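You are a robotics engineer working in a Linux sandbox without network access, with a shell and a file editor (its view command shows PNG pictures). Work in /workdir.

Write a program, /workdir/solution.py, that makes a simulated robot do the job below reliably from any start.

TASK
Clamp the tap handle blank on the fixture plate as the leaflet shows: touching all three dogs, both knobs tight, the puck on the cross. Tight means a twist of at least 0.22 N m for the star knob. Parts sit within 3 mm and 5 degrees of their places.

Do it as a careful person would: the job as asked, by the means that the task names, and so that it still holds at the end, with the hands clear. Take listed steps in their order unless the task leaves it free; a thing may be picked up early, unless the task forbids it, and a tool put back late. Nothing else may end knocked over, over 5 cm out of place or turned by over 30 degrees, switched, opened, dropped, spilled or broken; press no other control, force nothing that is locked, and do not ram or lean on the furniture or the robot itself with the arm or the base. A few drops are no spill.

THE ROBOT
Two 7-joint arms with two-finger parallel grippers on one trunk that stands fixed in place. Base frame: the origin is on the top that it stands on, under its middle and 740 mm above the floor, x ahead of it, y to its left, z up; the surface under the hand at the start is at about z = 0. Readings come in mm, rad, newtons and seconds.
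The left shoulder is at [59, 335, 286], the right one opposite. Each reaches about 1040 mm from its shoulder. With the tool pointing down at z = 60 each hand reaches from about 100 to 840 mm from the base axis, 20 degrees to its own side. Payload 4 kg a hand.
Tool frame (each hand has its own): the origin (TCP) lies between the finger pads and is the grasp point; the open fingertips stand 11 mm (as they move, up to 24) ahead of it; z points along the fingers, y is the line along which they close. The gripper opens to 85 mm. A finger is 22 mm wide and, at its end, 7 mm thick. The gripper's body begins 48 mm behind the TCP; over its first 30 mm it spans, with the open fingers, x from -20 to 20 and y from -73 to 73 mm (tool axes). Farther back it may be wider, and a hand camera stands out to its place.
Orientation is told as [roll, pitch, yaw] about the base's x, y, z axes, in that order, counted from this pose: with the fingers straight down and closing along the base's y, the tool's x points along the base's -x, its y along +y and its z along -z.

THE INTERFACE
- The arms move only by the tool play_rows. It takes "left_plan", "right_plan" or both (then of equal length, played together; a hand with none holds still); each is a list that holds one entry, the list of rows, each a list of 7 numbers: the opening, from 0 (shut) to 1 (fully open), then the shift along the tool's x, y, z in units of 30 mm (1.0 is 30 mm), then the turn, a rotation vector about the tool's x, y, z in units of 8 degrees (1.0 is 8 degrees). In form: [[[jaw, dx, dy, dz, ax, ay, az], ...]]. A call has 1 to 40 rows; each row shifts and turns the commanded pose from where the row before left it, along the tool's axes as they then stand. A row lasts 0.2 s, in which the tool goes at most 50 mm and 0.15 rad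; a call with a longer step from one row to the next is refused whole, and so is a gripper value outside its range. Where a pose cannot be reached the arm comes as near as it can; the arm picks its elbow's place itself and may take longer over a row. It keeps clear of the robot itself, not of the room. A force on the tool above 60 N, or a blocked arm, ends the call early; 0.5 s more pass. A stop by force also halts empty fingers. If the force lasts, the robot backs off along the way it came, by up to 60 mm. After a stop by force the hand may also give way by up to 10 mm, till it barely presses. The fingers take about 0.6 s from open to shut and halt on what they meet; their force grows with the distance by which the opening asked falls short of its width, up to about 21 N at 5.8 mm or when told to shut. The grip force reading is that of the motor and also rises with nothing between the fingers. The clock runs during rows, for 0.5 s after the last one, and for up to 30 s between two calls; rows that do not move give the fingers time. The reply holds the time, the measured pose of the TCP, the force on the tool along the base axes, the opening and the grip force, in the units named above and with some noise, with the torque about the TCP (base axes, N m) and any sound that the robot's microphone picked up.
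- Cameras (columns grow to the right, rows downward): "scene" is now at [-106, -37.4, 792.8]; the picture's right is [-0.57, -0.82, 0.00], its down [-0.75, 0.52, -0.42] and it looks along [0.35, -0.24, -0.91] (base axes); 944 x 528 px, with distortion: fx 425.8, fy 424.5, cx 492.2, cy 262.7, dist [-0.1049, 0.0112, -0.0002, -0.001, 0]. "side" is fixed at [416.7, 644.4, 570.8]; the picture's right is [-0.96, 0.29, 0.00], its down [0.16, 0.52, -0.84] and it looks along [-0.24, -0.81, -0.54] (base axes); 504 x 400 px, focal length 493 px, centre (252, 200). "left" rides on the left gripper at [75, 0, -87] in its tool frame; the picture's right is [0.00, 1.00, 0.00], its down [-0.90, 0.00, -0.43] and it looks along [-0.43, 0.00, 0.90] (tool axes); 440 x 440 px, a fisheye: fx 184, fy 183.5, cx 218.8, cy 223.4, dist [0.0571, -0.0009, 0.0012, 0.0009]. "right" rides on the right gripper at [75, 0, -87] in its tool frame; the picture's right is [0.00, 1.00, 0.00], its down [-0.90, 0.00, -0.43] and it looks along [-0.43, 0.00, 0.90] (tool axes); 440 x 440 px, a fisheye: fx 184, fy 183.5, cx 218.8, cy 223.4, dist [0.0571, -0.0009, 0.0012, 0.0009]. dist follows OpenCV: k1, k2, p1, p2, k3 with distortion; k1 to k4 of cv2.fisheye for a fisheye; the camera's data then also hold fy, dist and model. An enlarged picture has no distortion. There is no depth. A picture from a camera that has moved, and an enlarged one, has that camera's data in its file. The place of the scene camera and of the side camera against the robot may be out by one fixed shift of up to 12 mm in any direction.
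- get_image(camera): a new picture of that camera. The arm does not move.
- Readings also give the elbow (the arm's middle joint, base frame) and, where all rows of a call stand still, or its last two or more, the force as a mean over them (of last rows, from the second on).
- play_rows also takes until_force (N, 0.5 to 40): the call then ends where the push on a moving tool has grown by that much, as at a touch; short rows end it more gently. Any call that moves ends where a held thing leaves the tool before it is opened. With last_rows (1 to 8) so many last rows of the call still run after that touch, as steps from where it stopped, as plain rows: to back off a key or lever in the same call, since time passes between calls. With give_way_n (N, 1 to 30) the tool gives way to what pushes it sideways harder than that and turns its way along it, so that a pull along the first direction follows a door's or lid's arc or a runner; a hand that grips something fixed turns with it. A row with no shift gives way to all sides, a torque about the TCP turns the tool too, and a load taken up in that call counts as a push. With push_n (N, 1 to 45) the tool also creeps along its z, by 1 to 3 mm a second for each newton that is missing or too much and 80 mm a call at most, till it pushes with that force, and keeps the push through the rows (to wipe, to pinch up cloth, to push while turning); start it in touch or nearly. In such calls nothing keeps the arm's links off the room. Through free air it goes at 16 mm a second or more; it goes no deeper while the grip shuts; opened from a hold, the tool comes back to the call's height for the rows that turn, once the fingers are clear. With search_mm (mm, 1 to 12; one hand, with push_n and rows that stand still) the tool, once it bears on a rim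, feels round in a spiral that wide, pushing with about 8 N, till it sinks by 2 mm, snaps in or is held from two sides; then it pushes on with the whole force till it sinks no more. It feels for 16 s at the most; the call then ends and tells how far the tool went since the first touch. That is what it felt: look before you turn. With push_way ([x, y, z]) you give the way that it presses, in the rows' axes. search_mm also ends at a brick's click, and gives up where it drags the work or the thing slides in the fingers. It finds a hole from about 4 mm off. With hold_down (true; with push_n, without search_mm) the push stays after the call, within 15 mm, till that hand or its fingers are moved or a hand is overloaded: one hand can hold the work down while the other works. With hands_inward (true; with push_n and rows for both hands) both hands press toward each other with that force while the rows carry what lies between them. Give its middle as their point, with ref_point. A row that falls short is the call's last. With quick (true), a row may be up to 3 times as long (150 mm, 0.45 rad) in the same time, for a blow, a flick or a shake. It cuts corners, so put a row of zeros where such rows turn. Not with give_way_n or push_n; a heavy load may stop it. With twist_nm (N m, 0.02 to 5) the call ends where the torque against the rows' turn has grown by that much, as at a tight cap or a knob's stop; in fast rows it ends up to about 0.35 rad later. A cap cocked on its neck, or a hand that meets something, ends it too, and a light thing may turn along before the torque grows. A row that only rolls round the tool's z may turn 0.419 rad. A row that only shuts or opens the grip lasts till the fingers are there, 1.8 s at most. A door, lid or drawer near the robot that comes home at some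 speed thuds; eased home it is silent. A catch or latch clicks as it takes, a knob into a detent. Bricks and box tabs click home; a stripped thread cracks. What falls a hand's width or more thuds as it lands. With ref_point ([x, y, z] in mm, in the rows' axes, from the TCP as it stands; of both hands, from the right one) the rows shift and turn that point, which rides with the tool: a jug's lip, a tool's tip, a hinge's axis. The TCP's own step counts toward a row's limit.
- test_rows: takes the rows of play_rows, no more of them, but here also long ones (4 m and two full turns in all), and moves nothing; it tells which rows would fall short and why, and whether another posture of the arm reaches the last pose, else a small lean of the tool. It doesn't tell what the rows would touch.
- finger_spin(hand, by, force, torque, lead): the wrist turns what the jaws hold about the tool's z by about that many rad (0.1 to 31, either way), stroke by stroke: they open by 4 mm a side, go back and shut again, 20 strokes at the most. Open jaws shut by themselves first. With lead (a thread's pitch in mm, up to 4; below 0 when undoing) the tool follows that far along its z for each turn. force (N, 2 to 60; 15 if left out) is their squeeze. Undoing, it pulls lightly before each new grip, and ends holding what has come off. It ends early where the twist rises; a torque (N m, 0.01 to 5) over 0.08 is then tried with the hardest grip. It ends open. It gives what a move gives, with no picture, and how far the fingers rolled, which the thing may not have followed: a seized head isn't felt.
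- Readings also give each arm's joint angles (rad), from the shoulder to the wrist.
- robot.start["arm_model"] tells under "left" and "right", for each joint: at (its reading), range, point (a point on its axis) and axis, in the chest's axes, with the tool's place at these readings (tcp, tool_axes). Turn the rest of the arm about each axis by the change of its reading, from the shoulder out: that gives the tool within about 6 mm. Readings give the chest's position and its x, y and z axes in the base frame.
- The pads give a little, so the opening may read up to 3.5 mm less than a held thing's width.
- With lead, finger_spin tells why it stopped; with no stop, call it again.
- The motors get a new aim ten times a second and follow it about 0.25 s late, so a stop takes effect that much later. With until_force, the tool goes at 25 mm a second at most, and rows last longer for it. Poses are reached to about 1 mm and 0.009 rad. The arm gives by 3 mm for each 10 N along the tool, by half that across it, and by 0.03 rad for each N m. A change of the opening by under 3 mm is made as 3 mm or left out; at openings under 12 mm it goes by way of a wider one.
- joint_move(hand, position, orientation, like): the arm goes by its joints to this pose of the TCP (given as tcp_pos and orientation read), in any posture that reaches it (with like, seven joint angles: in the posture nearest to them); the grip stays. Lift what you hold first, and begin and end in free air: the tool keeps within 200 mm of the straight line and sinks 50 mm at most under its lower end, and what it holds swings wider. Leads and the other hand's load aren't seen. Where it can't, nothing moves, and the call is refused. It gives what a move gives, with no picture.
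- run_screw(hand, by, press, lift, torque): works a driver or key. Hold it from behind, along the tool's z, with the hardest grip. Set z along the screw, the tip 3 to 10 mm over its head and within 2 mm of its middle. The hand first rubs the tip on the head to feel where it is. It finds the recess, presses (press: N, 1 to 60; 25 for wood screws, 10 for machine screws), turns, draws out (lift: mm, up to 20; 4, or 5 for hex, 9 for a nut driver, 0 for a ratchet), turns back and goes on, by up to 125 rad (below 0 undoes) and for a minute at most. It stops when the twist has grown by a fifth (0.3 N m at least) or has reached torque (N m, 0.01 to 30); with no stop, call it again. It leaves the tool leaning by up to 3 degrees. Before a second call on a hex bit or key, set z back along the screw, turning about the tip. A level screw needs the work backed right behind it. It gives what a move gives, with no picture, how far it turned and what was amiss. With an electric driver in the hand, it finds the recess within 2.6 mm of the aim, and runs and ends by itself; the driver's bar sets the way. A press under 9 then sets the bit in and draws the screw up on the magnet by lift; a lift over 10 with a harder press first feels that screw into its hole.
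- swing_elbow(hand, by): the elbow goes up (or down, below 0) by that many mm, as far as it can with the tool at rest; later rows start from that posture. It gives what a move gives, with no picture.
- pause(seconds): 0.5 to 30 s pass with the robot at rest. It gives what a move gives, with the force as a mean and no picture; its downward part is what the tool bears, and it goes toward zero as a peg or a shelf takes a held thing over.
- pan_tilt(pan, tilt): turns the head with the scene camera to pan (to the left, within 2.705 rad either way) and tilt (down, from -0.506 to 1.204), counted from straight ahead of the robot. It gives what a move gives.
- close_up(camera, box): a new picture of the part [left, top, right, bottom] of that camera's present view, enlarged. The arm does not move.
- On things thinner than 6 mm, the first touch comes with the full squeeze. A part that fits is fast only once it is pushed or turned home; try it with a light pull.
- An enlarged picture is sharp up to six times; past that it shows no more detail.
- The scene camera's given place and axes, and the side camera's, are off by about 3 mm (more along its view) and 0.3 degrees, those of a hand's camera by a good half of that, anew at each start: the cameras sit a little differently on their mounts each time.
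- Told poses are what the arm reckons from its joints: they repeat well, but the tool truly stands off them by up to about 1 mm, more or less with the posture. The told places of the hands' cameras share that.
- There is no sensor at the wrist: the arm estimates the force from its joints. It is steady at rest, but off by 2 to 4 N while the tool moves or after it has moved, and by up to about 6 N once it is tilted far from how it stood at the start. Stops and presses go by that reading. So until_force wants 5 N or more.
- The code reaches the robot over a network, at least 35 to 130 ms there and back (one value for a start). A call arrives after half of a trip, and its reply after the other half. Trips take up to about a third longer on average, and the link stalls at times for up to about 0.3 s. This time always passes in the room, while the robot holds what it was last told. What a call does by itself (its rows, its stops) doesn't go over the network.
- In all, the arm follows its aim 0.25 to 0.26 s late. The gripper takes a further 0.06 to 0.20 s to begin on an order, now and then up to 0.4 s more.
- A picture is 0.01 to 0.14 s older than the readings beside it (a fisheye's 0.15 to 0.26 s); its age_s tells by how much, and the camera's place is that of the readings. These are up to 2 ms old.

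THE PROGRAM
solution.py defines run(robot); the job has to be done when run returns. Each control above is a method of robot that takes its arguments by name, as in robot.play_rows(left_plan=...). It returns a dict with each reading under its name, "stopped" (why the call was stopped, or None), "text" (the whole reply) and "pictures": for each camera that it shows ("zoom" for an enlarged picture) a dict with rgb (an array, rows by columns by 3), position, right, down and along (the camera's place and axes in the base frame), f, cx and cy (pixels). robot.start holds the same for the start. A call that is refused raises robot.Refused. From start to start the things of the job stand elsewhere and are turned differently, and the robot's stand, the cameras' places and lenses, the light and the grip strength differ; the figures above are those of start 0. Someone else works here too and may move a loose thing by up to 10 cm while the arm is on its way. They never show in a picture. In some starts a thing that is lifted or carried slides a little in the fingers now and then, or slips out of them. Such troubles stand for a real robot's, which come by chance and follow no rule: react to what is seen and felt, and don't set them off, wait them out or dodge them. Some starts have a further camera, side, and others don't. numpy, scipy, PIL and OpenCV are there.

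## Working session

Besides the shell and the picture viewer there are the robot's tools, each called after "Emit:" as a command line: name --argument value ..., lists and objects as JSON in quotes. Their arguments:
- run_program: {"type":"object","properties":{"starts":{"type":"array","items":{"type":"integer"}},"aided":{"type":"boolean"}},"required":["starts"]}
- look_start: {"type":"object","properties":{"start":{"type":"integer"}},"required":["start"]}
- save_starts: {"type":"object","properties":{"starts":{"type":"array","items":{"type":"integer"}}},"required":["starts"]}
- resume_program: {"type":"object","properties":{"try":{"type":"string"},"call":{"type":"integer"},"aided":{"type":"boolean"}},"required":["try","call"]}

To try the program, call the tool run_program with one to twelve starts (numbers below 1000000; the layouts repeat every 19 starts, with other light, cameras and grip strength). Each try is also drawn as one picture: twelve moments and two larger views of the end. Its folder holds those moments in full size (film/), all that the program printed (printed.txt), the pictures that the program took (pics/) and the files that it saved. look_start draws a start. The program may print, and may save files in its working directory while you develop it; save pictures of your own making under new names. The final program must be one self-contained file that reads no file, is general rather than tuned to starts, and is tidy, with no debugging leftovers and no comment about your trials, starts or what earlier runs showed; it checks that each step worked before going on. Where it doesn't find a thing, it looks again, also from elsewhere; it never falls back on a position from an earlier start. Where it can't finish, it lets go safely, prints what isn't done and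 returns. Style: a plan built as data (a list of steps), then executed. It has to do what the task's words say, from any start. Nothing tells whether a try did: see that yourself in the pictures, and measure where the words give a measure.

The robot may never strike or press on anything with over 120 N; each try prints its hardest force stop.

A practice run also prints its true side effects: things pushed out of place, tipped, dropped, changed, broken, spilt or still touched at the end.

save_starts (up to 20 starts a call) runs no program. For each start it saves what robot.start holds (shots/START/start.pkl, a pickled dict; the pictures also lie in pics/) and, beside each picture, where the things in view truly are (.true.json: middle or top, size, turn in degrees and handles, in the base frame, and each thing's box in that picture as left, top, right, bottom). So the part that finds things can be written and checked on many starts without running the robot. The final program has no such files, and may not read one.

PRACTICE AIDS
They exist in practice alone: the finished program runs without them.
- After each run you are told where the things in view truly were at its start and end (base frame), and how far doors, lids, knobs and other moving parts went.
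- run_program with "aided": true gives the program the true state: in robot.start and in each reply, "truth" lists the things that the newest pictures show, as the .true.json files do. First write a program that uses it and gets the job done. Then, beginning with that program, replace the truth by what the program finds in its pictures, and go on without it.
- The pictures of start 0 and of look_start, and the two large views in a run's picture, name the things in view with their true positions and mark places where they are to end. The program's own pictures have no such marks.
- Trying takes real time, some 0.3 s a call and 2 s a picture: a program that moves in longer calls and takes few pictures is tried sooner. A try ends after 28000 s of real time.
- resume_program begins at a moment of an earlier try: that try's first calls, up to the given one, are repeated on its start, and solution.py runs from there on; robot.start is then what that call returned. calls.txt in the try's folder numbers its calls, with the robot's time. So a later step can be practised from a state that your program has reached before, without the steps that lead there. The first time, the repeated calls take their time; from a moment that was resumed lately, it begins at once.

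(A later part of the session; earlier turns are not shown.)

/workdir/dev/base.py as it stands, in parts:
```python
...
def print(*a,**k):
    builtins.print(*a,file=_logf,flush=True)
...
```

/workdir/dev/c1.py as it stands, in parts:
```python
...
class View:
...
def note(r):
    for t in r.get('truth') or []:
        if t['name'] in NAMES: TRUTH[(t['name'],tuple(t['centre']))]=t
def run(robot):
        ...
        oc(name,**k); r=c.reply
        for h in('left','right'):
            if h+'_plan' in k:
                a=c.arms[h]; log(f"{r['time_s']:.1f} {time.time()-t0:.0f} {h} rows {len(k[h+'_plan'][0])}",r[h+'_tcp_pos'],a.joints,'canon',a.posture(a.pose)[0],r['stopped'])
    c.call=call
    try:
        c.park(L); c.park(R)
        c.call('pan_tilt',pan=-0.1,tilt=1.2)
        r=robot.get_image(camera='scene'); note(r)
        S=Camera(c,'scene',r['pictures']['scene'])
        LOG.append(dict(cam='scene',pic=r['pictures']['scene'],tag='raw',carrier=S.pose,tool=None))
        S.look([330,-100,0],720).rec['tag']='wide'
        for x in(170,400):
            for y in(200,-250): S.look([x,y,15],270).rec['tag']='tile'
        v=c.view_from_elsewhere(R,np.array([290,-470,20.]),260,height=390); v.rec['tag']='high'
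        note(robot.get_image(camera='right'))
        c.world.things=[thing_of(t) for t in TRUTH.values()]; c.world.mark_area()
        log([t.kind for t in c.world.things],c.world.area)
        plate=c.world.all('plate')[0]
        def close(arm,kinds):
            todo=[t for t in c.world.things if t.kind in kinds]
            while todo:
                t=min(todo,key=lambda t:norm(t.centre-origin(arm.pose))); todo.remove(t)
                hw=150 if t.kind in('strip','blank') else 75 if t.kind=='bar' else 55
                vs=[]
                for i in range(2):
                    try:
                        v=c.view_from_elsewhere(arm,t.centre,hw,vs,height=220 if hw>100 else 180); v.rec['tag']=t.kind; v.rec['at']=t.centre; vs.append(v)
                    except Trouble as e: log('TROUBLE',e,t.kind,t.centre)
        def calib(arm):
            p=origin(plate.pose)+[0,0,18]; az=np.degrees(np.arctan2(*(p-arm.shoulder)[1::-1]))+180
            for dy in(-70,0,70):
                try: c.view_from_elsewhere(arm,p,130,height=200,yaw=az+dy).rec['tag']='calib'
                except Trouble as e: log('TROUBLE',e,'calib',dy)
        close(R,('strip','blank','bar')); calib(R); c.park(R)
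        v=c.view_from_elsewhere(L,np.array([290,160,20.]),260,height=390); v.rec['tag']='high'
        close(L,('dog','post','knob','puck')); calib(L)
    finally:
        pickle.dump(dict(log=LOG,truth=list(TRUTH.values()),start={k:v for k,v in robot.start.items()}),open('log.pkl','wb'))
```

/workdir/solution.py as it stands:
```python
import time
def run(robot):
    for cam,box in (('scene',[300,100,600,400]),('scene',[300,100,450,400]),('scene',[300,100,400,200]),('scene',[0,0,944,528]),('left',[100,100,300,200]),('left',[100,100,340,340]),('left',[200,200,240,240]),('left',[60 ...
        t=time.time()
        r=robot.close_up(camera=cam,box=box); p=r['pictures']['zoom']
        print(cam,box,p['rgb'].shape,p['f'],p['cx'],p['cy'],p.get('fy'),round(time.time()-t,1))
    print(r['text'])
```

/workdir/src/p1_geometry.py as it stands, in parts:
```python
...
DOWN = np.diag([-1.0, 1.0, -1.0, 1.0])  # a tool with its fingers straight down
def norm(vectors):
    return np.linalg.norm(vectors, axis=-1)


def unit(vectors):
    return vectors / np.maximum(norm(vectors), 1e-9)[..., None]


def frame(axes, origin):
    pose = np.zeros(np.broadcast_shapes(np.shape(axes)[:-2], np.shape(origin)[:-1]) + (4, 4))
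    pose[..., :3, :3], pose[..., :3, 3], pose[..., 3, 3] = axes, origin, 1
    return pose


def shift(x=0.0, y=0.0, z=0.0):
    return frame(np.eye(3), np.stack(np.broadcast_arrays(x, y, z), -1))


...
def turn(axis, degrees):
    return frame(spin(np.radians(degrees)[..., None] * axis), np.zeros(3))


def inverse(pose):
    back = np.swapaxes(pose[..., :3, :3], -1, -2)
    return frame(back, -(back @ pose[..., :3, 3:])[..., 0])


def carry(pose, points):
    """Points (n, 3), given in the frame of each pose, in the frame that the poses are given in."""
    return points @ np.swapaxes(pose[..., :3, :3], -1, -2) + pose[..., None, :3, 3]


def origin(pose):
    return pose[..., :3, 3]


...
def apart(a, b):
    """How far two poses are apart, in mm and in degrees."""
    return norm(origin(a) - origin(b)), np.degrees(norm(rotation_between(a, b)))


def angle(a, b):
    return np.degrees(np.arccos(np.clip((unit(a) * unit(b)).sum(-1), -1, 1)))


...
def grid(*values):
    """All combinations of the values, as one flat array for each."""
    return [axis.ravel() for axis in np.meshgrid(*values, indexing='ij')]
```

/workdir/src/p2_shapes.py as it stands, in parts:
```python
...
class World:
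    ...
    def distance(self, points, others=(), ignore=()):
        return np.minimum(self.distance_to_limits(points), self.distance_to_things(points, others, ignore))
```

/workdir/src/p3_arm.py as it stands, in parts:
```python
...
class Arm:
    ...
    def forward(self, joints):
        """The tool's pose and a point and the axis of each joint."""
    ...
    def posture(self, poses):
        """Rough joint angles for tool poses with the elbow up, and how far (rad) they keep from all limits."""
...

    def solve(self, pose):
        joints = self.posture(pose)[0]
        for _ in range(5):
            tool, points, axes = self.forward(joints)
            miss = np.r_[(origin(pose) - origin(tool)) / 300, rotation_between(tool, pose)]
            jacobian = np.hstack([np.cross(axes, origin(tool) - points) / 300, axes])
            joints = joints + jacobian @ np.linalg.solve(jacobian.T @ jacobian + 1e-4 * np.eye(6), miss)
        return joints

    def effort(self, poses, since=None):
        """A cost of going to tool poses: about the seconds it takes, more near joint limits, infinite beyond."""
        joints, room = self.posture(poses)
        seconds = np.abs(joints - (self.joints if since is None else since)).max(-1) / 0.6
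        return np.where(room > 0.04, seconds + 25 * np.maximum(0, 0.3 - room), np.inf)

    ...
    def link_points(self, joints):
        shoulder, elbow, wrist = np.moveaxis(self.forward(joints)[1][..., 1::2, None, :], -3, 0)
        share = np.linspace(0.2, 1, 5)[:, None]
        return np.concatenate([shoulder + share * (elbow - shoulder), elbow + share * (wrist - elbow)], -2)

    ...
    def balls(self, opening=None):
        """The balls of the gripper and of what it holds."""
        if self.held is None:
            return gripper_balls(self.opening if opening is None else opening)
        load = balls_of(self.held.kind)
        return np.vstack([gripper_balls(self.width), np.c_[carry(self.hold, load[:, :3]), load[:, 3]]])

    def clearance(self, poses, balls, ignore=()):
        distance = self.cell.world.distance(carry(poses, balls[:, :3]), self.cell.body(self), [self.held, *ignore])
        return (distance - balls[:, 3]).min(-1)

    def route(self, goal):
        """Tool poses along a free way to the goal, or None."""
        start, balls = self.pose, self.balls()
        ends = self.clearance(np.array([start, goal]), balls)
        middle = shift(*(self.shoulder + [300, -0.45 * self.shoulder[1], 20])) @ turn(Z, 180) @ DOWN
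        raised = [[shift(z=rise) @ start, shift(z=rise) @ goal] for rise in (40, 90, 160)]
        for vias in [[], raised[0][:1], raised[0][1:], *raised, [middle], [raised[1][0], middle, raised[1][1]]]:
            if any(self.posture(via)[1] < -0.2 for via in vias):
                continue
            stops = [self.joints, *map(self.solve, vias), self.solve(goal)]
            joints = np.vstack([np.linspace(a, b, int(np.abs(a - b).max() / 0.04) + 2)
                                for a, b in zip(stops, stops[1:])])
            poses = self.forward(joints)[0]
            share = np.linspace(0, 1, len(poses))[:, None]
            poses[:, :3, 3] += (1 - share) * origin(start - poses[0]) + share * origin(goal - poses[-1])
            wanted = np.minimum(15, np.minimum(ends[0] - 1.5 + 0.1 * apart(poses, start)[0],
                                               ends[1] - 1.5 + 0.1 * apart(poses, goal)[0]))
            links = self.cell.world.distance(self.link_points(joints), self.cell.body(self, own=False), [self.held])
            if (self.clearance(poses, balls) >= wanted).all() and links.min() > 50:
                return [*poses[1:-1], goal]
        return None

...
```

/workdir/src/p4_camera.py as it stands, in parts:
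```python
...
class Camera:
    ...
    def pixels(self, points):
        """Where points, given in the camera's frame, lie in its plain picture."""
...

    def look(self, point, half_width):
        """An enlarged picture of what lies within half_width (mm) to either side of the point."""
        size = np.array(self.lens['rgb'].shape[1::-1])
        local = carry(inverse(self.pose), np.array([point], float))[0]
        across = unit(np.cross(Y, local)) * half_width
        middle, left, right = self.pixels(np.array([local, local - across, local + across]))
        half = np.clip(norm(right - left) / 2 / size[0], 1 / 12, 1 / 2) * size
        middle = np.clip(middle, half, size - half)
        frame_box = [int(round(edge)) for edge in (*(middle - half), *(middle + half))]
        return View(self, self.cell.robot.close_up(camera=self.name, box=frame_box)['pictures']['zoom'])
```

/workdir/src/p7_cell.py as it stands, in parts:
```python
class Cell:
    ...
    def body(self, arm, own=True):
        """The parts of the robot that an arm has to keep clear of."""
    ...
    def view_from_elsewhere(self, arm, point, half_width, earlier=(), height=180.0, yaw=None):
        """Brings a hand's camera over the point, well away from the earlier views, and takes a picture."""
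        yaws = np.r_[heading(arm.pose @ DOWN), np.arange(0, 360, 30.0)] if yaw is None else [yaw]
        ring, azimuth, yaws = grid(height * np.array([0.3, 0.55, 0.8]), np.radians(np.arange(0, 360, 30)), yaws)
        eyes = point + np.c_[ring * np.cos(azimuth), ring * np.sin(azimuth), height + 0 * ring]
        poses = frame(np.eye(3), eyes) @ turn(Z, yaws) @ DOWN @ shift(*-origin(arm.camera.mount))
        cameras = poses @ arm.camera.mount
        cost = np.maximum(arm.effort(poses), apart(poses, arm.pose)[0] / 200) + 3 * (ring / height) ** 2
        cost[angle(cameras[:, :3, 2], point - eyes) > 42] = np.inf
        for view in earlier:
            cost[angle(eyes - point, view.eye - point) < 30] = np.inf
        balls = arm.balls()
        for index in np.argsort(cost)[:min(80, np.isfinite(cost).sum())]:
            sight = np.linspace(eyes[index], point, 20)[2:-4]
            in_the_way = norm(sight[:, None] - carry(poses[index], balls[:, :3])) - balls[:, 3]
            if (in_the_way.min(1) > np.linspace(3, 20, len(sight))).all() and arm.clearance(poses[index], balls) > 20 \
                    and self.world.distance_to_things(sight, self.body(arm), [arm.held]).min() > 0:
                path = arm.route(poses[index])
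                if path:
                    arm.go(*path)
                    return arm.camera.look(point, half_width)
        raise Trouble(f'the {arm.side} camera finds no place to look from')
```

```bash
cd /workdir/src && python3 - <<'E'
s=open('p4_camera.py').read()
a=s.index("    def look(")
s=s[:a]+'''    def look(self, point, half_width):
        """An enlarged picture of what lies within half_width (mm) to either side of the point."""
        size = np.array(self.lens['rgb'].shape[1::-1])
        local = carry(inverse(self.pose), np.array([point], float))[0]
        half = half_width * norm(local) / local[2] * np.array([1, size[1] / size[0], 0])
        corners = self.pixels(local + half * [[-1, -1, 0], [1, -1, 0], [-1, 1, 0], [1, 1, 0]])
        low = np.clip([corners[::2, 0].max(), corners[:2, 1].max()], 0, size - 20)
        high = np.clip([corners[1::2, 0].min(), corners[2:, 1].min()], low + 20, size)
        reply = self.cell.robot.close_up(camera=self.name, box=[int(round(edge)) for edge in (*low, *high)])
        return View(self, reply['pictures']['zoom'])


'''
open('p4_camera.py','w').write(s)
s=open('p7_cell.py').read()
a=s.index("        ring, azimuth, yaws = grid"); b=s.index("        for view in earlier")
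s=s[:a]+'''        slant, azimuth, yaws, lean = grid([0.3, 0.5, 0.7], np.radians(np.arange(0, 360, 30)), yaws, [0, 15, 30, -15])
        eyes = point + height * np.c_[slant * np.cos(azimuth), slant * np.sin(azimuth), np.ones_like(slant)]
        poses = frame(np.eye(3), eyes) @ turn(unit(np.cross(Z, point - arm.shoulder)), lean) @ turn(Z, yaws) @ DOWN
        poses = poses @ shift(*-origin(arm.camera.mount))
        off_axis = angle((poses @ arm.camera.mount)[:, :3, 2], point - eyes)
        cost = np.maximum(arm.effort(poses), apart(poses, arm.pose)[0] / 200)
        cost += 2 * slant ** 2 + np.abs(lean) / 30 + np.where(off_axis < 35, (off_axis / 25) ** 2, np.inf)
'''+s[b:]
open('p7_cell.py','w').write(s)
s=open('../dev/c1.py').read()
s=s.replace("""        for x in(170,400):
            for y in(200,-250): S.look([x,y,15],270).rec['tag']='tile'
        v=c.view_from_elsewhere(R,np.array([290,-470,20.]),260,height=390); v.rec['tag']='high'
""","""        for x in(165,385):
            for y in(220,-130,-480): S.look([x,y,15],235).rec['tag']='tile'
        note(robot.get_image(camera='scene'))
        v=c.view_from_elsewhere(R,np.array([290,-470,20.]),220,height=390); v.rec['tag']='high'
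""").replace("[290,160,20.]),260","[290,160,20.]),220").replace("hw=150 if","hw=140 if").replace("75 if t.kind=='bar' else 55","70 if t.kind=='bar' else 50").replace("p,130,height=200","p,120,height=200")
s=s.replace("        r=robot.get_image(camera='scene'); note(r)\n","        r=robot.get_image(camera='scene'); note(r)\n")
open('../dev/c1.py','w').write(s)
E
cd /workdir; cat src/p1_geometry.py src/p2_shapes.py src/p3_arm.py src/p4_camera.py src/p7_cell.py dev/c1.py > solution.py; df -h /workdir | tail -1
```

```text
/dev/vda        252G  1.8G   80G   3% /
```

Emit:
run_program --starts '[38,39,40,41,42,43,44,45,46,47]' --aided true

```text
start 38: the program ran to its end; ended at 100 s after 78 calls; force stops 0; side effects: none; picture: runs/017_start38/film.png
truly, at the start (base frame, mm): fixture plate middle [247.0, -143.0, 35.0], turned 168.0 degrees; brass stop dog middle [181.0, 112.0, 30.0], turned 21.0 degrees; brass stop dog middle [401.0, 197.0, 30.0], turned 150.0 degrees; brass stop dog middle [271.0, 208.0, 18.0], turned -171.0 degrees; fiberboard spoil strip middle [300.0, -611.0, 26.0], turned -1.0 degrees; walnut tap handle blank middle [302.0, -524.0, 34.0], turned -1.0 degrees; touch-off puck middle [271.0, 13.0, 20.0], turned -90.0 degrees; heel post middle [177.0, 6.0, 35.0], turned -9.0 degrees; clamp bar middle [244.0, -444.0, 28.0], turned -91.0 degrees; heel post middle [320.0, 164.0, 23.0], turned 40.0 degrees; clamp bar middle [364.0, -447.0, 28.0], turned -91.0 degrees; star knob middle [333.0, 109.0, 24.0], turned -9.0 degrees; star knob middle [329.0, 33.0, 24.0], turned -134.0 degrees; fixture leaflet middle [558.0, -214.0, 133.0], turned -91.0 degrees; pin board middle [290.0, 100.0, 14.0], turned -90.0 degrees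; green t-shirt middle [548.0, 578.0, 48.0], its own corners (two of the hem, then the upper outer ends) [[642.0, 586.0, 7.0], [537.0, 559.0, 6.0], [628.0, 707.0, 16.0], [617.0, 518.0, 5.0]], the middle of its top edge [437.0, 610.0, 9.0], 12% lying open
truly, at the end (base frame, mm): fixture plate middle [247.0, -143.0, 35.0], turned 168.0 degrees; brass stop dog middle [181.0, 112.0, 30.0], turned 21.0 degrees; brass stop dog middle [401.0, 197.0, 30.0], turned 150.0 degrees; brass stop dog middle [271.0, 208.0, 18.0], turned -171.0 degrees; fiberboard spoil strip middle [300.0, -611.0, 26.0], turned -1.0 degrees; walnut tap handle blank middle [302.0, -524.0, 34.0], turned -1.0 degrees; touch-off puck middle [271.0, 13.0, 20.0], turned -90.0 degrees; heel post middle [177.0, 6.0, 35.0], turned -9.0 degrees; clamp bar middle [244.0, -444.0, 28.0], turned -91.0 degrees; heel post middle [320.0, 164.0, 23.0], turned 40.0 degrees; clamp bar middle [364.0, -447.0, 28.0], turned -91.0 degrees; star knob middle [333.0, 109.0, 24.0], turned -9.0 degrees; star knob middle [329.0, 33.0, 24.0], turned -134.0 degrees; pin board middle [290.0, 100.0, 14.0], turned -90.0 degrees; fixture leaflet middle [558.0, -214.0, 133.0], turned -91.0 degrees; stock board middle [302.0, -526.0, 11.0], turned -91.0 degrees

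start 39: the program ran to its end; ended at 94 s after 78 calls; force stops 0; side effects: none; picture: runs/017_start39/film.png
truly, at the start (base frame, mm): fixture plate middle [220.0, -100.0, 35.0], turned -90.0 degrees; brass stop dog middle [207.0, 187.0, 30.0], turned -170.0 degrees; brass stop dog middle [319.0, 103.0, 18.0], turned -36.0 degrees; brass stop dog middle [133.0, 220.0, 30.0], turned 78.0 degrees; fiberboard spoil strip middle [291.0, -547.0, 26.0], turned 1.0 degrees; walnut tap handle blank middle [290.0, -460.0, 34.0], turned 1.0 degrees; touch-off puck middle [282.0, 100.0, 14.0], turned -95.0 degrees; heel post middle [170.0, 323.0, 15.0], turned 39.0 degrees; clamp bar middle [230.0, -382.0, 28.0], turned -89.0 degrees; heel post middle [295.0, 229.0, 23.0], turned -94.0 degrees; clamp bar middle [350.0, -381.0, 28.0], turned -89.0 degrees; star knob middle [346.0, 173.0, 24.0], turned 70.0 degrees; star knob middle [279.0, 173.0, 24.0], turned -151.0 degrees; fixture leaflet middle [511.0, -91.0, 133.0], turned -86.0 degrees; green t-shirt middle [498.0, 678.0, 48.0], its own corners (two of the hem, then the upper outer ends) [[592.0, 686.0, 7.0], [487.0, 658.0, 6.0], [579.0, 807.0, 16.0], [567.0, 618.0, 5.0]], the middle of its top edge [388.0, 710.0, 9.0], 12% lying open; shirt tub middle [490.0, 700.0, 43.0], turned -90.0 degrees
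truly, at the end (base frame, mm): fixture plate middle [220.0, -100.0, 35.0], turned -90.0 degrees; brass stop dog middle [207.0, 187.0, 30.0], turned -170.0 degrees; brass stop dog middle [319.0, 103.0, 18.0], turned -36.0 degrees; brass stop dog middle [133.0, 220.0, 30.0], turned 78.0 degrees; fiberboard spoil strip middle [291.0, -547.0, 26.0], turned 1.0 degrees; walnut tap handle blank middle [290.0, -460.0, 34.0], turned 1.0 degrees; touch-off puck middle [282.0, 100.0, 14.0], turned -95.0 degrees; heel post middle [170.0, 323.0, 15.0], turned 39.0 degrees; clamp bar middle [230.0, -382.0, 28.0], turned -89.0 degrees; heel post middle [295.0, 229.0, 23.0], turned -94.0 degrees; clamp bar middle [350.0, -381.0, 28.0], turned -89.0 degrees; star knob middle [346.0, 173.0, 24.0], turned 70.0 degrees; star knob middle [279.0, 173.0, 24.0], turned -151.0 degrees; fixture leaflet middle [511.0, -91.0, 133.0], turned -86.0 degrees; blue towel middle [122.0, -697.0, 24.0], its own corners [[117.0, -642.0, 1.0], [-6.0, -675.0, 15.0], [116.0, -745.0, 48.0], [248.0, -610.0, 1.0]], 22% lying open; pin board middle [245.0, 212.0, 14.0], turned -90.0 degrees

start 40: the program crashed; ended at 0 s after 0 calls; force stops 0; side effects: none; picture: runs/017_start40/film.png
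truly, at the start (base frame, mm): fixture plate middle [220.0, -100.0, 35.0], turned -90.0 degrees; brass stop dog middle [284.0, 282.0, 30.0], turned 72.0 degrees; brass stop dog middle [279.0, 244.0, 30.0], turned 173.0 degrees; brass stop dog middle [269.0, 104.0, 30.0], turned -154.0 degrees; fiberboard spoil strip middle [315.0, -543.0, 26.0], turned -2.0 degrees; walnut tap handle blank middle [317.0, -456.0, 34.0], turned -2.0 degrees; touch-off puck middle [322.0, 105.0, 20.0], turned -11.0 degrees; heel post middle [90.0, 264.0, 11.0], turned -93.0 degrees; clamp bar middle [260.0, -376.0, 28.0], turned -92.0 degrees; heel post middle [271.0, 146.0, 35.0], turned -169.0 degrees; clamp bar middle [380.0, -379.0, 28.0], turned -92.0 degrees; star knob middle [364.0, 263.0, 24.0], turned -146.0 degrees; star knob middle [218.0, 136.0, 24.0], turned 83.0 degrees; fixture leaflet middle [497.0, -71.0, 133.0], turned -86.0 degrees; green t-shirt middle [498.0, 678.0, 48.0], its own corners (two of the hem, then the upper outer ends) [[592.0, 686.0, 7.0], [487.0, 659.0, 6.0], [578.0, 807.0, 16.0], [567.0, 618.0, 5.0]], the middle of its top edge [387.0, 710.0, 9.0], 12% lying open; shirt tub middle [490.0, 700.0, 43.0], turned -90.0 degrees
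truly, at the end (base frame, mm): fixture plate middle [220.0, -100.0, 35.0], turned -90.0 degrees; brass stop dog middle [284.0, 282.0, 30.0], turned 72.0 degrees; brass stop dog middle [279.0, 244.0, 30.0], turned 173.0 degrees; brass stop dog middle [269.0, 104.0, 30.0], turned -154.0 degrees; fiberboard spoil strip middle [315.0, -543.0, 26.0], turned -2.0 degrees; walnut tap handle blank middle [317.0, -456.0, 34.0], turned -2.0 degrees; touch-off puck middle [322.0, 105.0, 20.0], turned -11.0 degrees; heel post middle [90.0, 264.0, 11.0], turned -93.0 degrees; clamp bar middle [260.0, -376.0, 28.0], turned -92.0 degrees; heel post middle [271.0, 146.0, 35.0], turned -169.0 degrees; clamp bar middle [380.0, -379.0, 28.0], turned -92.0 degrees; star knob middle [364.0, 263.0, 24.0], turned -146.0 degrees; star knob middle [218.0, 136.0, 24.0], turned 83.0 degrees; fixture leaflet middle [497.0, -71.0, 133.0], turned -86.0 degrees; green t-shirt middle [498.0, 678.0, 48.0], its own corners (two of the hem, then the upper outer ends) [[592.0, 686.0, 7.0], [487.0, 659.0, 6.0], [578.0, 807.0, 16.0], [567.0, 618.0, 5.0]], the middle of its top edge [387.0, 710.0, 9.0], 12% lying open; shirt tub middle [490.0, 700.0, 43.0], turned -90.0 degrees
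Traceback (most recent call last):
  File "solution.py", line 545, in run
    c.park(L); c.park(R)
    ~~~~~~^^^
  File "solution.py", line 487, in park
    arm.travel(arm.rest)
    ~~~~~~~~~~^^^^^^^^^^
  File "solution.py", line 416, in travel
    raise Trouble(f'no free way for the {self.side} hand')
<run_path>.Trouble: no free way for the left hand

start 41: the program ran to its end; ended at 102 s after 79 calls; force stops 0; side effects: none; picture: runs/017_start41/film.png
truly, at the start (base frame, mm): fixture plate middle [270.0, -150.0, 35.0], turned -90.0 degrees; brass stop dog middle [235.0, 293.0, 8.0], turned 180.0 degrees; brass stop dog middle [413.0, 150.0, 18.0], turned 43.0 degrees; brass stop dog middle [245.0, 154.0, 30.0], turned -118.0 degrees; fiberboard spoil strip middle [306.0, -557.0, 26.0], turned -2.0 degrees; walnut tap handle blank middle [308.0, -470.0, 34.0], turned -2.0 degrees; touch-off puck middle [332.0, 39.0, 15.0], turned -8.0 degrees; heel post middle [193.0, 258.0, 23.0], turned 80.0 degrees; clamp bar middle [251.0, -390.0, 28.0], turned -92.0 degrees; heel post middle [279.0, 52.0, 35.0], turned 165.0 degrees; clamp bar middle [371.0, -394.0, 28.0], turned -92.0 degrees; star knob middle [426.0, 208.0, 14.0], turned 49.0 degrees; star knob middle [164.0, 96.0, 12.0], turned 40.0 degrees; fixture leaflet middle [570.0, -167.0, 133.0], turned -89.0 degrees; pin board middle [290.0, 150.0, 14.0], turned -90.0 degrees; green t-shirt middle [548.0, 628.0, 48.0], its own corners (two of the hem, then the upper outer ends) [[642.0, 636.0, 7.0], [537.0, 608.0, 6.0], [629.0, 757.0, 16.0], [617.0, 568.0, 5.0]], the middle of its top edge [438.0, 660.0, 9.0], 12% lying open
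truly, at the end (base frame, mm): fixture plate middle [270.0, -150.0, 35.0], turned -90.0 degrees; brass stop dog middle [235.0, 293.0, 8.0], turned 180.0 degrees; brass stop dog middle [413.0, 150.0, 18.0], turned 43.0 degrees; brass stop dog middle [245.0, 154.0, 30.0], turned -118.0 degrees; fiberboard spoil strip middle [306.0, -557.0, 26.0], turned -2.0 degrees; walnut tap handle blank middle [308.0, -470.0, 34.0], turned -2.0 degrees; touch-off puck middle [332.0, 39.0, 15.0], turned -8.0 degrees; heel post middle [193.0, 258.0, 23.0], turned 80.0 degrees; clamp bar middle [251.0, -390.0, 28.0], turned -92.0 degrees; heel post middle [279.0, 52.0, 35.0], turned 165.0 degrees; clamp bar middle [371.0, -394.0, 28.0], turned -92.0 degrees; star knob middle [426.0, 208.0, 14.0], turned 49.0 degrees; star knob middle [164.0, 96.0, 12.0], turned 40.0 degrees; fixture leaflet middle [570.0, -167.0, 133.0], turned -89.0 degrees; pin board middle [290.0, 150.0, 14.0], turned -90.0 degrees; blue towel middle [172.0, -747.0, 24.0], its own corners [[167.0, -692.0, 1.0], [44.0, -725.0, 15.0], [166.0, -795.0, 48.0], [298.0, -660.0, 1.0]], 22% lying open

start 42: the program ran to its end; ended at 96 s after 78 calls; force stops 0; side effects: none; picture: runs/017_start42/film.png
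truly, at the start (base frame, mm): fixture plate middle [270.0, -150.0, 35.0], turned -90.0 degrees; brass stop dog middle [413.0, 222.0, 18.0], turned -102.0 degrees; brass stop dog middle [332.0, 171.0, 30.0], turned -69.0 degrees; brass stop dog middle [366.0, 61.0, 30.0], turned -9.0 degrees; fiberboard spoil strip middle [310.0, -539.0, 26.0], turned 1.0 degrees; walnut tap handle blank middle [308.0, -452.0, 34.0], turned 1.0 degrees; touch-off puck middle [245.0, 193.0, 20.0], turned 67.0 degrees; heel post middle [167.0, 201.0, 23.0], turned 128.0 degrees; clamp bar middle [247.0, -375.0, 28.0], turned -89.0 degrees; heel post middle [427.0, 176.0, 14.0], turned -74.0 degrees; clamp bar middle [367.0, -373.0, 28.0], turned -89.0 degrees; star knob middle [194.0, 261.0, 12.0], turned -75.0 degrees; star knob middle [277.0, 59.0, 24.0], turned -34.0 degrees; fixture leaflet middle [568.0, -98.0, 133.0], turned -88.0 degrees; pin board middle [290.0, 150.0, 14.0], turned -90.0 degrees
truly, at the end (base frame, mm): fixture plate middle [270.0, -150.0, 35.0], turned -90.0 degrees; brass stop dog middle [413.0, 222.0, 18.0], turned -102.0 degrees; brass stop dog middle [332.0, 171.0, 30.0], turned -69.0 degrees; brass stop dog middle [366.0, 61.0, 30.0], turned -9.0 degrees; fiberboard spoil strip middle [310.0, -539.0, 26.0], turned 1.0 degrees; walnut tap handle blank middle [308.0, -452.0, 34.0], turned 1.0 degrees; touch-off puck middle [245.0, 193.0, 20.0], turned 67.0 degrees; heel post middle [167.0, 201.0, 23.0], turned 128.0 degrees; clamp bar middle [247.0, -375.0, 28.0], turned -89.0 degrees; heel post middle [427.0, 176.0, 14.0], turned -74.0 degrees; clamp bar middle [367.0, -373.0, 28.0], turned -89.0 degrees; star knob middle [194.0, 261.0, 12.0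], turned -75.0 degrees; star knob middle [277.0, 59.0, 24.0], turned -34.0 degrees; fixture leaflet middle [568.0, -98.0, 133.0], turned -88.0 degrees; stock board middle [308.0, -454.0, 11.0], turned -89.0 degrees; pin board middle [290.0, 150.0, 14.0], turned -90.0 degrees

start 43: the program ran to its end; ended at 98 s after 78 calls; force stops 0; side effects: none; picture: runs/017_start43/film.png
truly, at the start (base frame, mm): fixture plate middle [270.0, -150.0, 35.0], turned -90.0 degrees; brass stop dog middle [262.0, 41.0, 18.0], turned -121.0 degrees; brass stop dog middle [220.0, 258.0, 18.0], turned 22.0 degrees; brass stop dog middle [405.0, 9.0, 8.0], turned 1.0 degrees; fiberboard spoil strip middle [293.0, -557.0, 26.0], turned 0.0 degrees; walnut tap handle blank middle [292.0, -470.0, 34.0], turned 0.0 degrees; touch-off puck middle [314.0, 64.0, 20.0], turned 33.0 degrees; heel post middle [271.0, 262.0, 15.0], turned 178.0 degrees; clamp bar middle [232.0, -392.0, 28.0], turned -90.0 degrees; heel post middle [404.0, 103.0, 35.0], turned 166.0 degrees; clamp bar middle [352.0, -391.0, 28.0], turned -90.0 degrees; star knob middle [373.0, 228.0, 24.0], turned 27.0 degrees; star knob middle [386.0, 157.0, 24.0], turned -86.0 degrees; pin board middle [290.0, 150.0, 14.0], turned -90.0 degrees; fixture leaflet middle [570.0, -277.0, 133.0], turned -93.0 degrees
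truly, at the end (base frame, mm): fixture plate middle [270.0, -150.0, 35.0], turned -90.0 degrees; brass stop dog middle [262.0, 41.0, 18.0], turned -121.0 degrees; brass stop dog middle [220.0, 258.0, 18.0], turned 22.0 degrees; brass stop dog middle [405.0, 9.0, 8.0], turned 1.0 degrees; fiberboard spoil strip middle [293.0, -557.0, 26.0], turned 0.0 degrees; walnut tap handle blank middle [292.0, -470.0, 34.0], turned 0.0 degrees; touch-off puck middle [314.0, 64.0, 20.0], turned 33.0 degrees; heel post middle [271.0, 262.0, 15.0], turned 178.0 degrees; clamp bar middle [232.0, -392.0, 28.0], turned -90.0 degrees; heel post middle [404.0, 103.0, 35.0], turned 166.0 degrees; clamp bar middle [352.0, -391.0, 28.0], turned -90.0 degrees; star knob middle [373.0, 228.0, 24.0], turned 27.0 degrees; star knob middle [386.0, 157.0, 24.0], turned -86.0 degrees; pin board middle [290.0, 150.0, 14.0], turned -90.0 degrees; fixture leaflet middle [570.0, -277.0, 133.0], turned -93.0 degrees; blue towel middle [172.0, -747.0, 24.0], its own corners [[168.0, -692.0, 1.0], [44.0, -725.0, 15.0], [167.0, -795.0, 48.0], [299.0, -660.0, 1.0]], 22% lying open

start 44: the program ran to its end; ended at 93 s after 78 calls; force stops 0; side effects: none; picture: runs/017_start44/film.png
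truly, at the start (base frame, mm): fixture plate middle [232.0, -144.0, 35.0], turned -83.0 degrees; brass stop dog middle [308.0, 258.0, 18.0], turned 156.0 degrees; brass stop dog middle [246.0, 191.0, 30.0], turned 11.0 degrees; brass stop dog middle [340.0, 53.0, 30.0], turned -25.0 degrees; fiberboard spoil strip middle [298.0, -567.0, 26.0], turned -4.0 degrees; walnut tap handle blank middle [304.0, -481.0, 34.0], turned -4.0 degrees; touch-off puck middle [290.0, 102.0, 20.0], turned 100.0 degrees; heel post middle [415.0, 44.0, 23.0], turned 45.0 degrees; clamp bar middle [249.0, -399.0, 28.0], turned -94.0 degrees; heel post middle [193.0, 52.0, 35.0], turned 7.0 degrees; clamp bar middle [369.0, -407.0, 28.0], turned -94.0 degrees; star knob middle [389.0, 216.0, 24.0], turned 72.0 degrees; star knob middle [401.0, 114.0, 24.0], turned -97.0 degrees; fixture leaflet middle [572.0, -186.0, 133.0], turned -89.0 degrees; pin board middle [290.0, 150.0, 14.0], turned -90.0 degrees
truly, at the end (base frame, mm): fixture plate middle [232.0, -144.0, 35.0], turned -83.0 degrees; brass stop dog middle [308.0, 258.0, 18.0], turned 156.0 degrees; brass stop dog middle [246.0, 191.0, 30.0], turned 11.0 degrees; brass stop dog middle [340.0, 53.0, 30.0], turned -25.0 degrees; fiberboard spoil strip middle [298.0, -567.0, 26.0], turned -4.0 degrees; walnut tap handle blank middle [304.0, -481.0, 34.0], turned -4.0 degrees; touch-off puck middle [290.0, 102.0, 20.0], turned 100.0 degrees; heel post middle [415.0, 44.0, 23.0], turned 45.0 degrees; clamp bar middle [249.0, -399.0, 28.0], turned -94.0 degrees; heel post middle [193.0, 52.0, 35.0], turned 7.0 degrees; clamp bar middle [369.0, -407.0, 28.0], turned -94.0 degrees; star knob middle [389.0, 216.0, 24.0], turned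 72.0 degrees; star knob middle [401.0, 114.0, 24.0], turned -97.0 degrees; pin board middle [290.0, 150.0, 14.0], turned -90.0 degrees; blue towel middle [172.0, -747.0, 24.0], its own corners [[167.0, -692.0, 1.0], [44.0, -725.0, 15.0], [166.0, -795.0, 48.0], [298.0, -660.0, 1.0]], 22% lying open; fixture leaflet middle [572.0, -186.0, 133.0], turned -89.0 degrees

start 45: the program ran to its end; ended at 97 s after 78 calls; force stops 0; side effects: none; picture: runs/017_start45/film.png
truly, at the start (base frame, mm): fixture plate middle [220.0, -200.0, 35.0], turned -90.0 degrees; brass stop dog middle [123.0, 94.0, 18.0], turned 117.0 degrees; brass stop dog middle [177.0, 3.0, 18.0], turned 103.0 degrees; brass stop dog middle [358.0, 167.0, 30.0], turned 85.0 degrees; fiberboard spoil strip middle [249.0, -618.0, 26.0], turned 6.0 degrees; walnut tap handle blank middle [241.0, -532.0, 34.0], turned 6.0 degrees; touch-off puck middle [214.0, 65.0, 20.0], turned 107.0 degrees; heel post middle [156.0, 221.0, 15.0], turned 33.0 degrees; clamp bar middle [173.0, -460.0, 28.0], turned -84.0 degrees; heel post middle [353.0, -65.0, 11.0], turned 174.0 degrees; clamp bar middle [293.0, -448.0, 28.0], turned -84.0 degrees; star knob middle [300.0, 170.0, 24.0], turned -121.0 degrees; star knob middle [300.0, 31.0, 24.0], turned 109.0 degrees; fixture leaflet middle [486.0, -123.0, 133.0], turned -90.0 degrees; pin board middle [244.0, 108.0, 14.0], turned -91.0 degrees
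truly, at the end (base frame, mm): fixture plate middle [220.0, -200.0, 35.0], turned -90.0 degrees; brass stop dog middle [123.0, 94.0, 18.0], turned 117.0 degrees; brass stop dog middle [177.0, 3.0, 18.0], turned 103.0 degrees; brass stop dog middle [358.0, 167.0, 30.0], turned 85.0 degrees; fiberboard spoil strip middle [249.0, -618.0, 26.0], turned 6.0 degrees; walnut tap handle blank middle [241.0, -532.0, 34.0], turned 6.0 degrees; touch-off puck middle [214.0, 65.0, 20.0], turned 107.0 degrees; heel post middle [156.0, 221.0, 15.0], turned 33.0 degrees; clamp bar middle [173.0, -460.0, 28.0], turned -84.0 degrees; heel post middle [353.0, -65.0, 11.0], turned 174.0 degrees; clamp bar middle [293.0, -448.0, 28.0], turned -84.0 degrees; star knob middle [300.0, 170.0, 24.0], turned -121.0 degrees; star knob middle [300.0, 31.0, 24.0], turned 109.0 degrees; fixture leaflet middle [486.0, -123.0, 133.0], turned -90.0 degrees; pin board middle [244.0, 108.0, 14.0], turned -91.0 degrees; stock board middle [241.0, -534.0, 11.0], turned -84.0 degrees

start 46: the program ran to its end; ended at 108 s after 78 calls; force stops 0; side effects: none; picture: runs/017_start46/film.png
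truly, at the start (base frame, mm): fixture plate middle [232.0, -108.0, 35.0], turned 176.0 degrees; brass stop dog middle [268.0, 141.0, 18.0], turned 80.0 degrees; brass stop dog middle [160.0, 214.0, 13.0], turned -78.0 degrees; brass stop dog middle [169.0, 346.0, 18.0], turned -98.0 degrees; fiberboard spoil strip middle [293.0, -456.0, 26.0], turned -1.0 degrees; walnut tap handle blank middle [294.0, -369.0, 34.0], turned -1.0 degrees; touch-off puck middle [364.0, 359.0, 15.0], turned 80.0 degrees; heel post middle [242.0, 272.0, 31.0], turned 20.0 degrees; clamp bar middle [235.0, -290.0, 28.0], turned -91.0 degrees; heel post middle [197.0, 139.0, 15.0], turned 39.0 degrees; clamp bar middle [355.0, -292.0, 28.0], turned -91.0 degrees; star knob middle [360.0, 300.0, 24.0], turned 90.0 degrees; star knob middle [390.0, 169.0, 24.0], turned -85.0 degrees; green t-shirt middle [548.0, 728.0, 48.0], its own corners (two of the hem, then the upper outer ends) [[642.0, 736.0, 7.0], [537.0, 709.0, 6.0], [628.0, 857.0, 16.0], [617.0, 668.0, 5.0]], the middle of its top edge [437.0, 760.0, 9.0], 12% lying open; fixture leaflet middle [569.0, 26.0, 133.0], turned -89.0 degrees; shirt tub middle [540.0, 750.0, 43.0], turned -90.0 degrees
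truly, at the end (base frame, mm): fixture plate middle [232.0, -108.0, 35.0], turned 176.0 degrees; brass stop dog middle [268.0, 141.0, 18.0], turned 80.0 degrees; brass stop dog middle [160.0, 214.0, 13.0], turned -78.0 degrees; brass stop dog middle [169.0, 346.0, 18.0], turned -98.0 degrees; fiberboard spoil strip middle [293.0, -456.0, 26.0], turned -1.0 degrees; walnut tap handle blank middle [294.0, -369.0, 34.0], turned -1.0 degrees; touch-off puck middle [364.0, 359.0, 15.0], turned 80.0 degrees; heel post middle [242.0, 272.0, 31.0], turned 20.0 degrees; clamp bar middle [235.0, -290.0, 28.0], turned -91.0 degrees; heel post middle [197.0, 139.0, 15.0], turned 39.0 degrees; clamp bar middle [355.0, -292.0, 28.0], turned -91.0 degrees; star knob middle [360.0, 300.0, 24.0], turned 90.0 degrees; star knob middle [390.0, 169.0, 24.0], turned -85.0 degrees; stock board middle [294.0, -371.0, 11.0], turned -91.0 degrees; blue towel middle [172.0, -647.0, 24.0], its own corners [[168.0, -592.0, 1.0], [44.0, -625.0, 15.0], [167.0, -695.0, 48.0], [299.0, -560.0, 1.0]], 22% lying open; fixture leaflet middle [569.0, 26.0, 133.0], turned -89.0 degrees

start 47: the program ran to its end; ended at 96 s after 78 calls; force stops 0; side effects: none; picture: runs/017_start47/film.png
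truly, at the start (base frame, mm): fixture plate middle [266.0, -75.0, 35.0], turned -26.0 degrees; brass stop dog middle [246.0, 235.0, 30.0], turned -98.0 degrees; brass stop dog middle [263.0, 349.0, 30.0], turned 93.0 degrees; brass stop dog middle [312.0, 189.0, 30.0], turned -41.0 degrees; fiberboard spoil strip middle [325.0, -498.0, 26.0], turned 0.0 degrees; walnut tap handle blank middle [325.0, -411.0, 34.0], turned 0.0 degrees; touch-off puck middle [206.0, 357.0, 16.0], turned 81.0 degrees; heel post middle [317.0, 246.0, 35.0], turned -98.0 degrees; clamp bar middle [266.0, -333.0, 28.0], turned -90.0 degrees; heel post middle [244.0, 168.0, 35.0], turned 126.0 degrees; clamp bar middle [386.0, -334.0, 28.0], turned -90.0 degrees; star knob middle [367.0, 325.0, 24.0], turned -45.0 degrees; star knob middle [388.0, 225.0, 24.0], turned -75.0 degrees; fixture leaflet middle [560.0, -50.0, 133.0], turned -90.0 degrees; pin board middle [290.0, 250.0, 14.0], turned -90.0 degrees; green t-shirt middle [548.0, 728.0, 48.0], its own corners (two of the hem, then the upper outer ends) [[642.0, 736.0, 7.0], [537.0, 708.0, 6.0], [629.0, 857.0, 16.0], [617.0, 668.0, 5.0]], the middle of its top edge [438.0, 760.0, 9.0], 12% lying open
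truly, at the end (base frame, mm): fixture plate middle [266.0, -75.0, 35.0], turned -26.0 degrees; brass stop dog middle [246.0, 235.0, 30.0], turned -98.0 degrees; brass stop dog middle [263.0, 349.0, 30.0], turned 93.0 degrees; brass stop dog middle [312.0, 189.0, 30.0], turned -41.0 degrees; fiberboard spoil strip middle [325.0, -498.0, 26.0], turned 0.0 degrees; walnut tap handle blank middle [325.0, -411.0, 34.0], turned 0.0 degrees; touch-off puck middle [206.0, 357.0, 16.0], turned 81.0 degrees; heel post middle [317.0, 246.0, 35.0], turned -98.0 degrees; clamp bar middle [266.0, -333.0, 28.0], turned -90.0 degrees; heel post middle [244.0, 168.0, 35.0], turned 126.0 degrees; clamp bar middle [386.0, -334.0, 28.0], turned -90.0 degrees; star knob middle [367.0, 325.0, 24.0], turned -45.0 degrees; star knob middle [388.0, 225.0, 24.0], turned -75.0 degrees; fixture leaflet middle [560.0, -50.0, 133.0], turned -90.0 degrees; blue towel middle [172.0, -647.0, 24.0], its own corners [[167.0, -592.0, 1.0], [44.0, -625.0, 15.0], [166.0, -695.0, 48.0], [298.0, -560.0, 1.0]], 22% lying open; pin board middle [290.0, 250.0, 14.0], turned -90.0 degrees
```

```bash
cd /workdir; for d in runs/017*; do echo $d $(tail -1 $d/log.txt | cut -c1-12) $(stat -c %y $d/log.pkl | cut -c12-19) $(grep -c TROUBLE $d/log.txt); done; grep -h TROUBLE runs/017*/log.txt; du -sh runs/017_start38
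```

```text
runs/017_start38 99.4 171 lef 18:58:30 0
runs/017_start39 94.0 187 lef 18:58:06 0
runs/017_start40 18:54:48 0
runs/017_start41 101.5 218 le 18:57:44 0
runs/017_start42 95.7 204 lef 18:57:32 0
runs/017_start43 97.9 211 lef 18:57:39 0
runs/017_start44 92.7 169 lef 18:58:25 0
runs/017_start45 96.5 191 lef 18:58:08 0
runs/017_start46 107.9 224 le 18:57:50 0
runs/017_start47 96.3 187 lef 18:58:05 0
51M	runs/017_start38
```

```bash
cd /workdir; cat > dev/build.sh <<'E'
#!/bin/bash
cd /workdir; cat src/p[0-9]_*.py > dev/sol.py
E
chmod +x dev/build.sh; dev/build.sh; cd dev; python3 - <<'E'
from sol import *
import pickle
np.set_printoptions(precision=2,suppress=True,linewidth=170)
class F: pass
for i in range(19):
    f=F(); f.start=pickle.load(open(f'../shots/{i}/start.pkl','rb'))
    c=Cell(f)
    for s,a in c.arms.items():
        p=a.route(a.rest)
        if p is None:
            print(i,s,a.joints,origin(a.pose))
            j=np.linspace(a.joints,a.solve(a.rest),10); P=a.forward(j)[0]
            print(origin(P),a.clearance(P,a.balls()),c.world.distance(a.link_points(j),c.body(a,False)).min(1))
E
```

```text
(no output)
```

Emit:
save_starts --starts '[40]'

```text
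shots/40: start.pkl, pics/000_scene.true.json, pics/000_right.true.json, pics/000_left.true.json, pics/000_side.true.json
```

```bash
cd /workdir/dev; python3 - <<'E'
from sol import *
import pickle
np.set_printoptions(precision=2,suppress=True,linewidth=170)
class F: pass
for i in [40]:
    f=F(); f.start=pickle.load(open(f'../shots/{i}/start.pkl','rb'))
    c=Cell(f)
    for s,a in c.arms.items():
        p=a.route(a.rest)
        print(i,s,a.joints,origin(a.pose))
        if p is None:
            j=np.linspace(a.joints,a.solve(a.rest),10); P=a.forward(j)[0]
            print(origin(P),a.clearance(P,a.balls()),c.world.distance(a.link_points(j),c.body(a,False)).min(1))
E
```

```text
40 left [ 0.62  0.51  1.18  1.53 -0.47  1.42 -2.56] [498.6 380.1 289.4]
[[498.79 380.   289.69]
 [478.1  423.76 284.45]
 [453.91 462.84 282.98]
 [426.93 497.58 284.78]
 [397.68 528.29 289.31]
 [366.52 555.14 296.04]
 [333.78 578.21 304.48]
 [299.8  597.51 314.17]
 [264.97 613.01 324.72]
 [229.77 624.72 335.8 ]] [ 9.49  1.85 -1.48 -0.99  3.51 11.55 22.1  24.   24.   24.  ] [70. 70. 70. 70. 70. 70. 70. 70. 70. 70.]
40 right [ 0.21  0.45 -0.52  1.46  0.23  1.29  2.39] [451.4 -85.8 272.9]
```

```bash
cd /workdir/src && python3 - <<'E'
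s=open('p3_arm.py').read()
s=s.replace("""    def solve(self, pose):
        joints = self.posture(pose)[0]
        for _ in range(5):""","""    def solve(self, pose, joints):
        \"\"\"The joint angles for a tool pose, near the given ones.\"\"\"
        for _ in range(6):""")
s=s.replace("np.linalg.solve(jacobian.T @ jacobian + 1e-4 * np.eye(6), miss)","np.linalg.solve(jacobian.T @ jacobian + 1e-3 * np.eye(6), miss)")
a=s.index("        middle = shift(*(self.shoulder + [300"); b=s.index("            poses = self.forward(joints)[0]")
s=s[:a]+'''        first, last = self.joints, self.solve(goal, self.posture(goal)[0])
        middle = self.posture(shift(*(self.shoulder + [300, -0.45 * self.shoulder[1], 20])) @ turn(Z, 180) @ DOWN)[0]
        raised = [[self.solve(shift(z=rise) @ start, first), self.solve(shift(z=rise) @ goal, last)]
                  for rise in (40, 90, 160)]
        for vias in [[], raised[0][:1], raised[0][1:], *raised, [middle], [raised[1][0], middle, raised[1][1]]]:
            stops = [first, *vias, last]
            joints = np.vstack([np.linspace(a, b, int(np.abs(a - b).max() / 0.04) + 2)
                                for a, b in zip(stops, stops[1:])])
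            if (np.clip(joints, *self.limits.T) - joints).any():
                continue
'''+s[b:]
s=s.replace("if (np.clip(joints, *self.limits.T) - joints).any():","if np.abs(np.clip(joints, *self.limits.T) - joints).max() > 0.02:")
open('p3_arm.py','w').write(s)
E
cd /workdir; dev/build.sh; cat dev/sol.py dev/c1.py > solution.py; cd dev; python3 - <<'E'
from sol import *
import pickle
class F: pass
for i in [40,*range(19)]:
    f=F(); f.start=pickle.load(open(f'../shots/{i}/start.pkl','rb'))
    c=Cell(f)
    print(i,[len(a.route(a.rest) or []) for s,a in c.arms.items()],end='; ')
E
```

```text
40 [69, 64]; 0 [69, 63]; 1 [66, 58]; 2 [70, 59]; 3 [58, 64]; 4 [72, 62]; 5 [63, 67]; 6 [68, 62]; 7 [67, 63]; 8 [64, 57]; 9 [67, 59]; 10 [62, 61]; 11 [62, 65]; 12 [64, 58]; 13 [64, 65]; 14 [65, 59]; 15 [66, 64]; 16 [62, 64]; 17 [67, 63]; 18 [67, 60]; 
```

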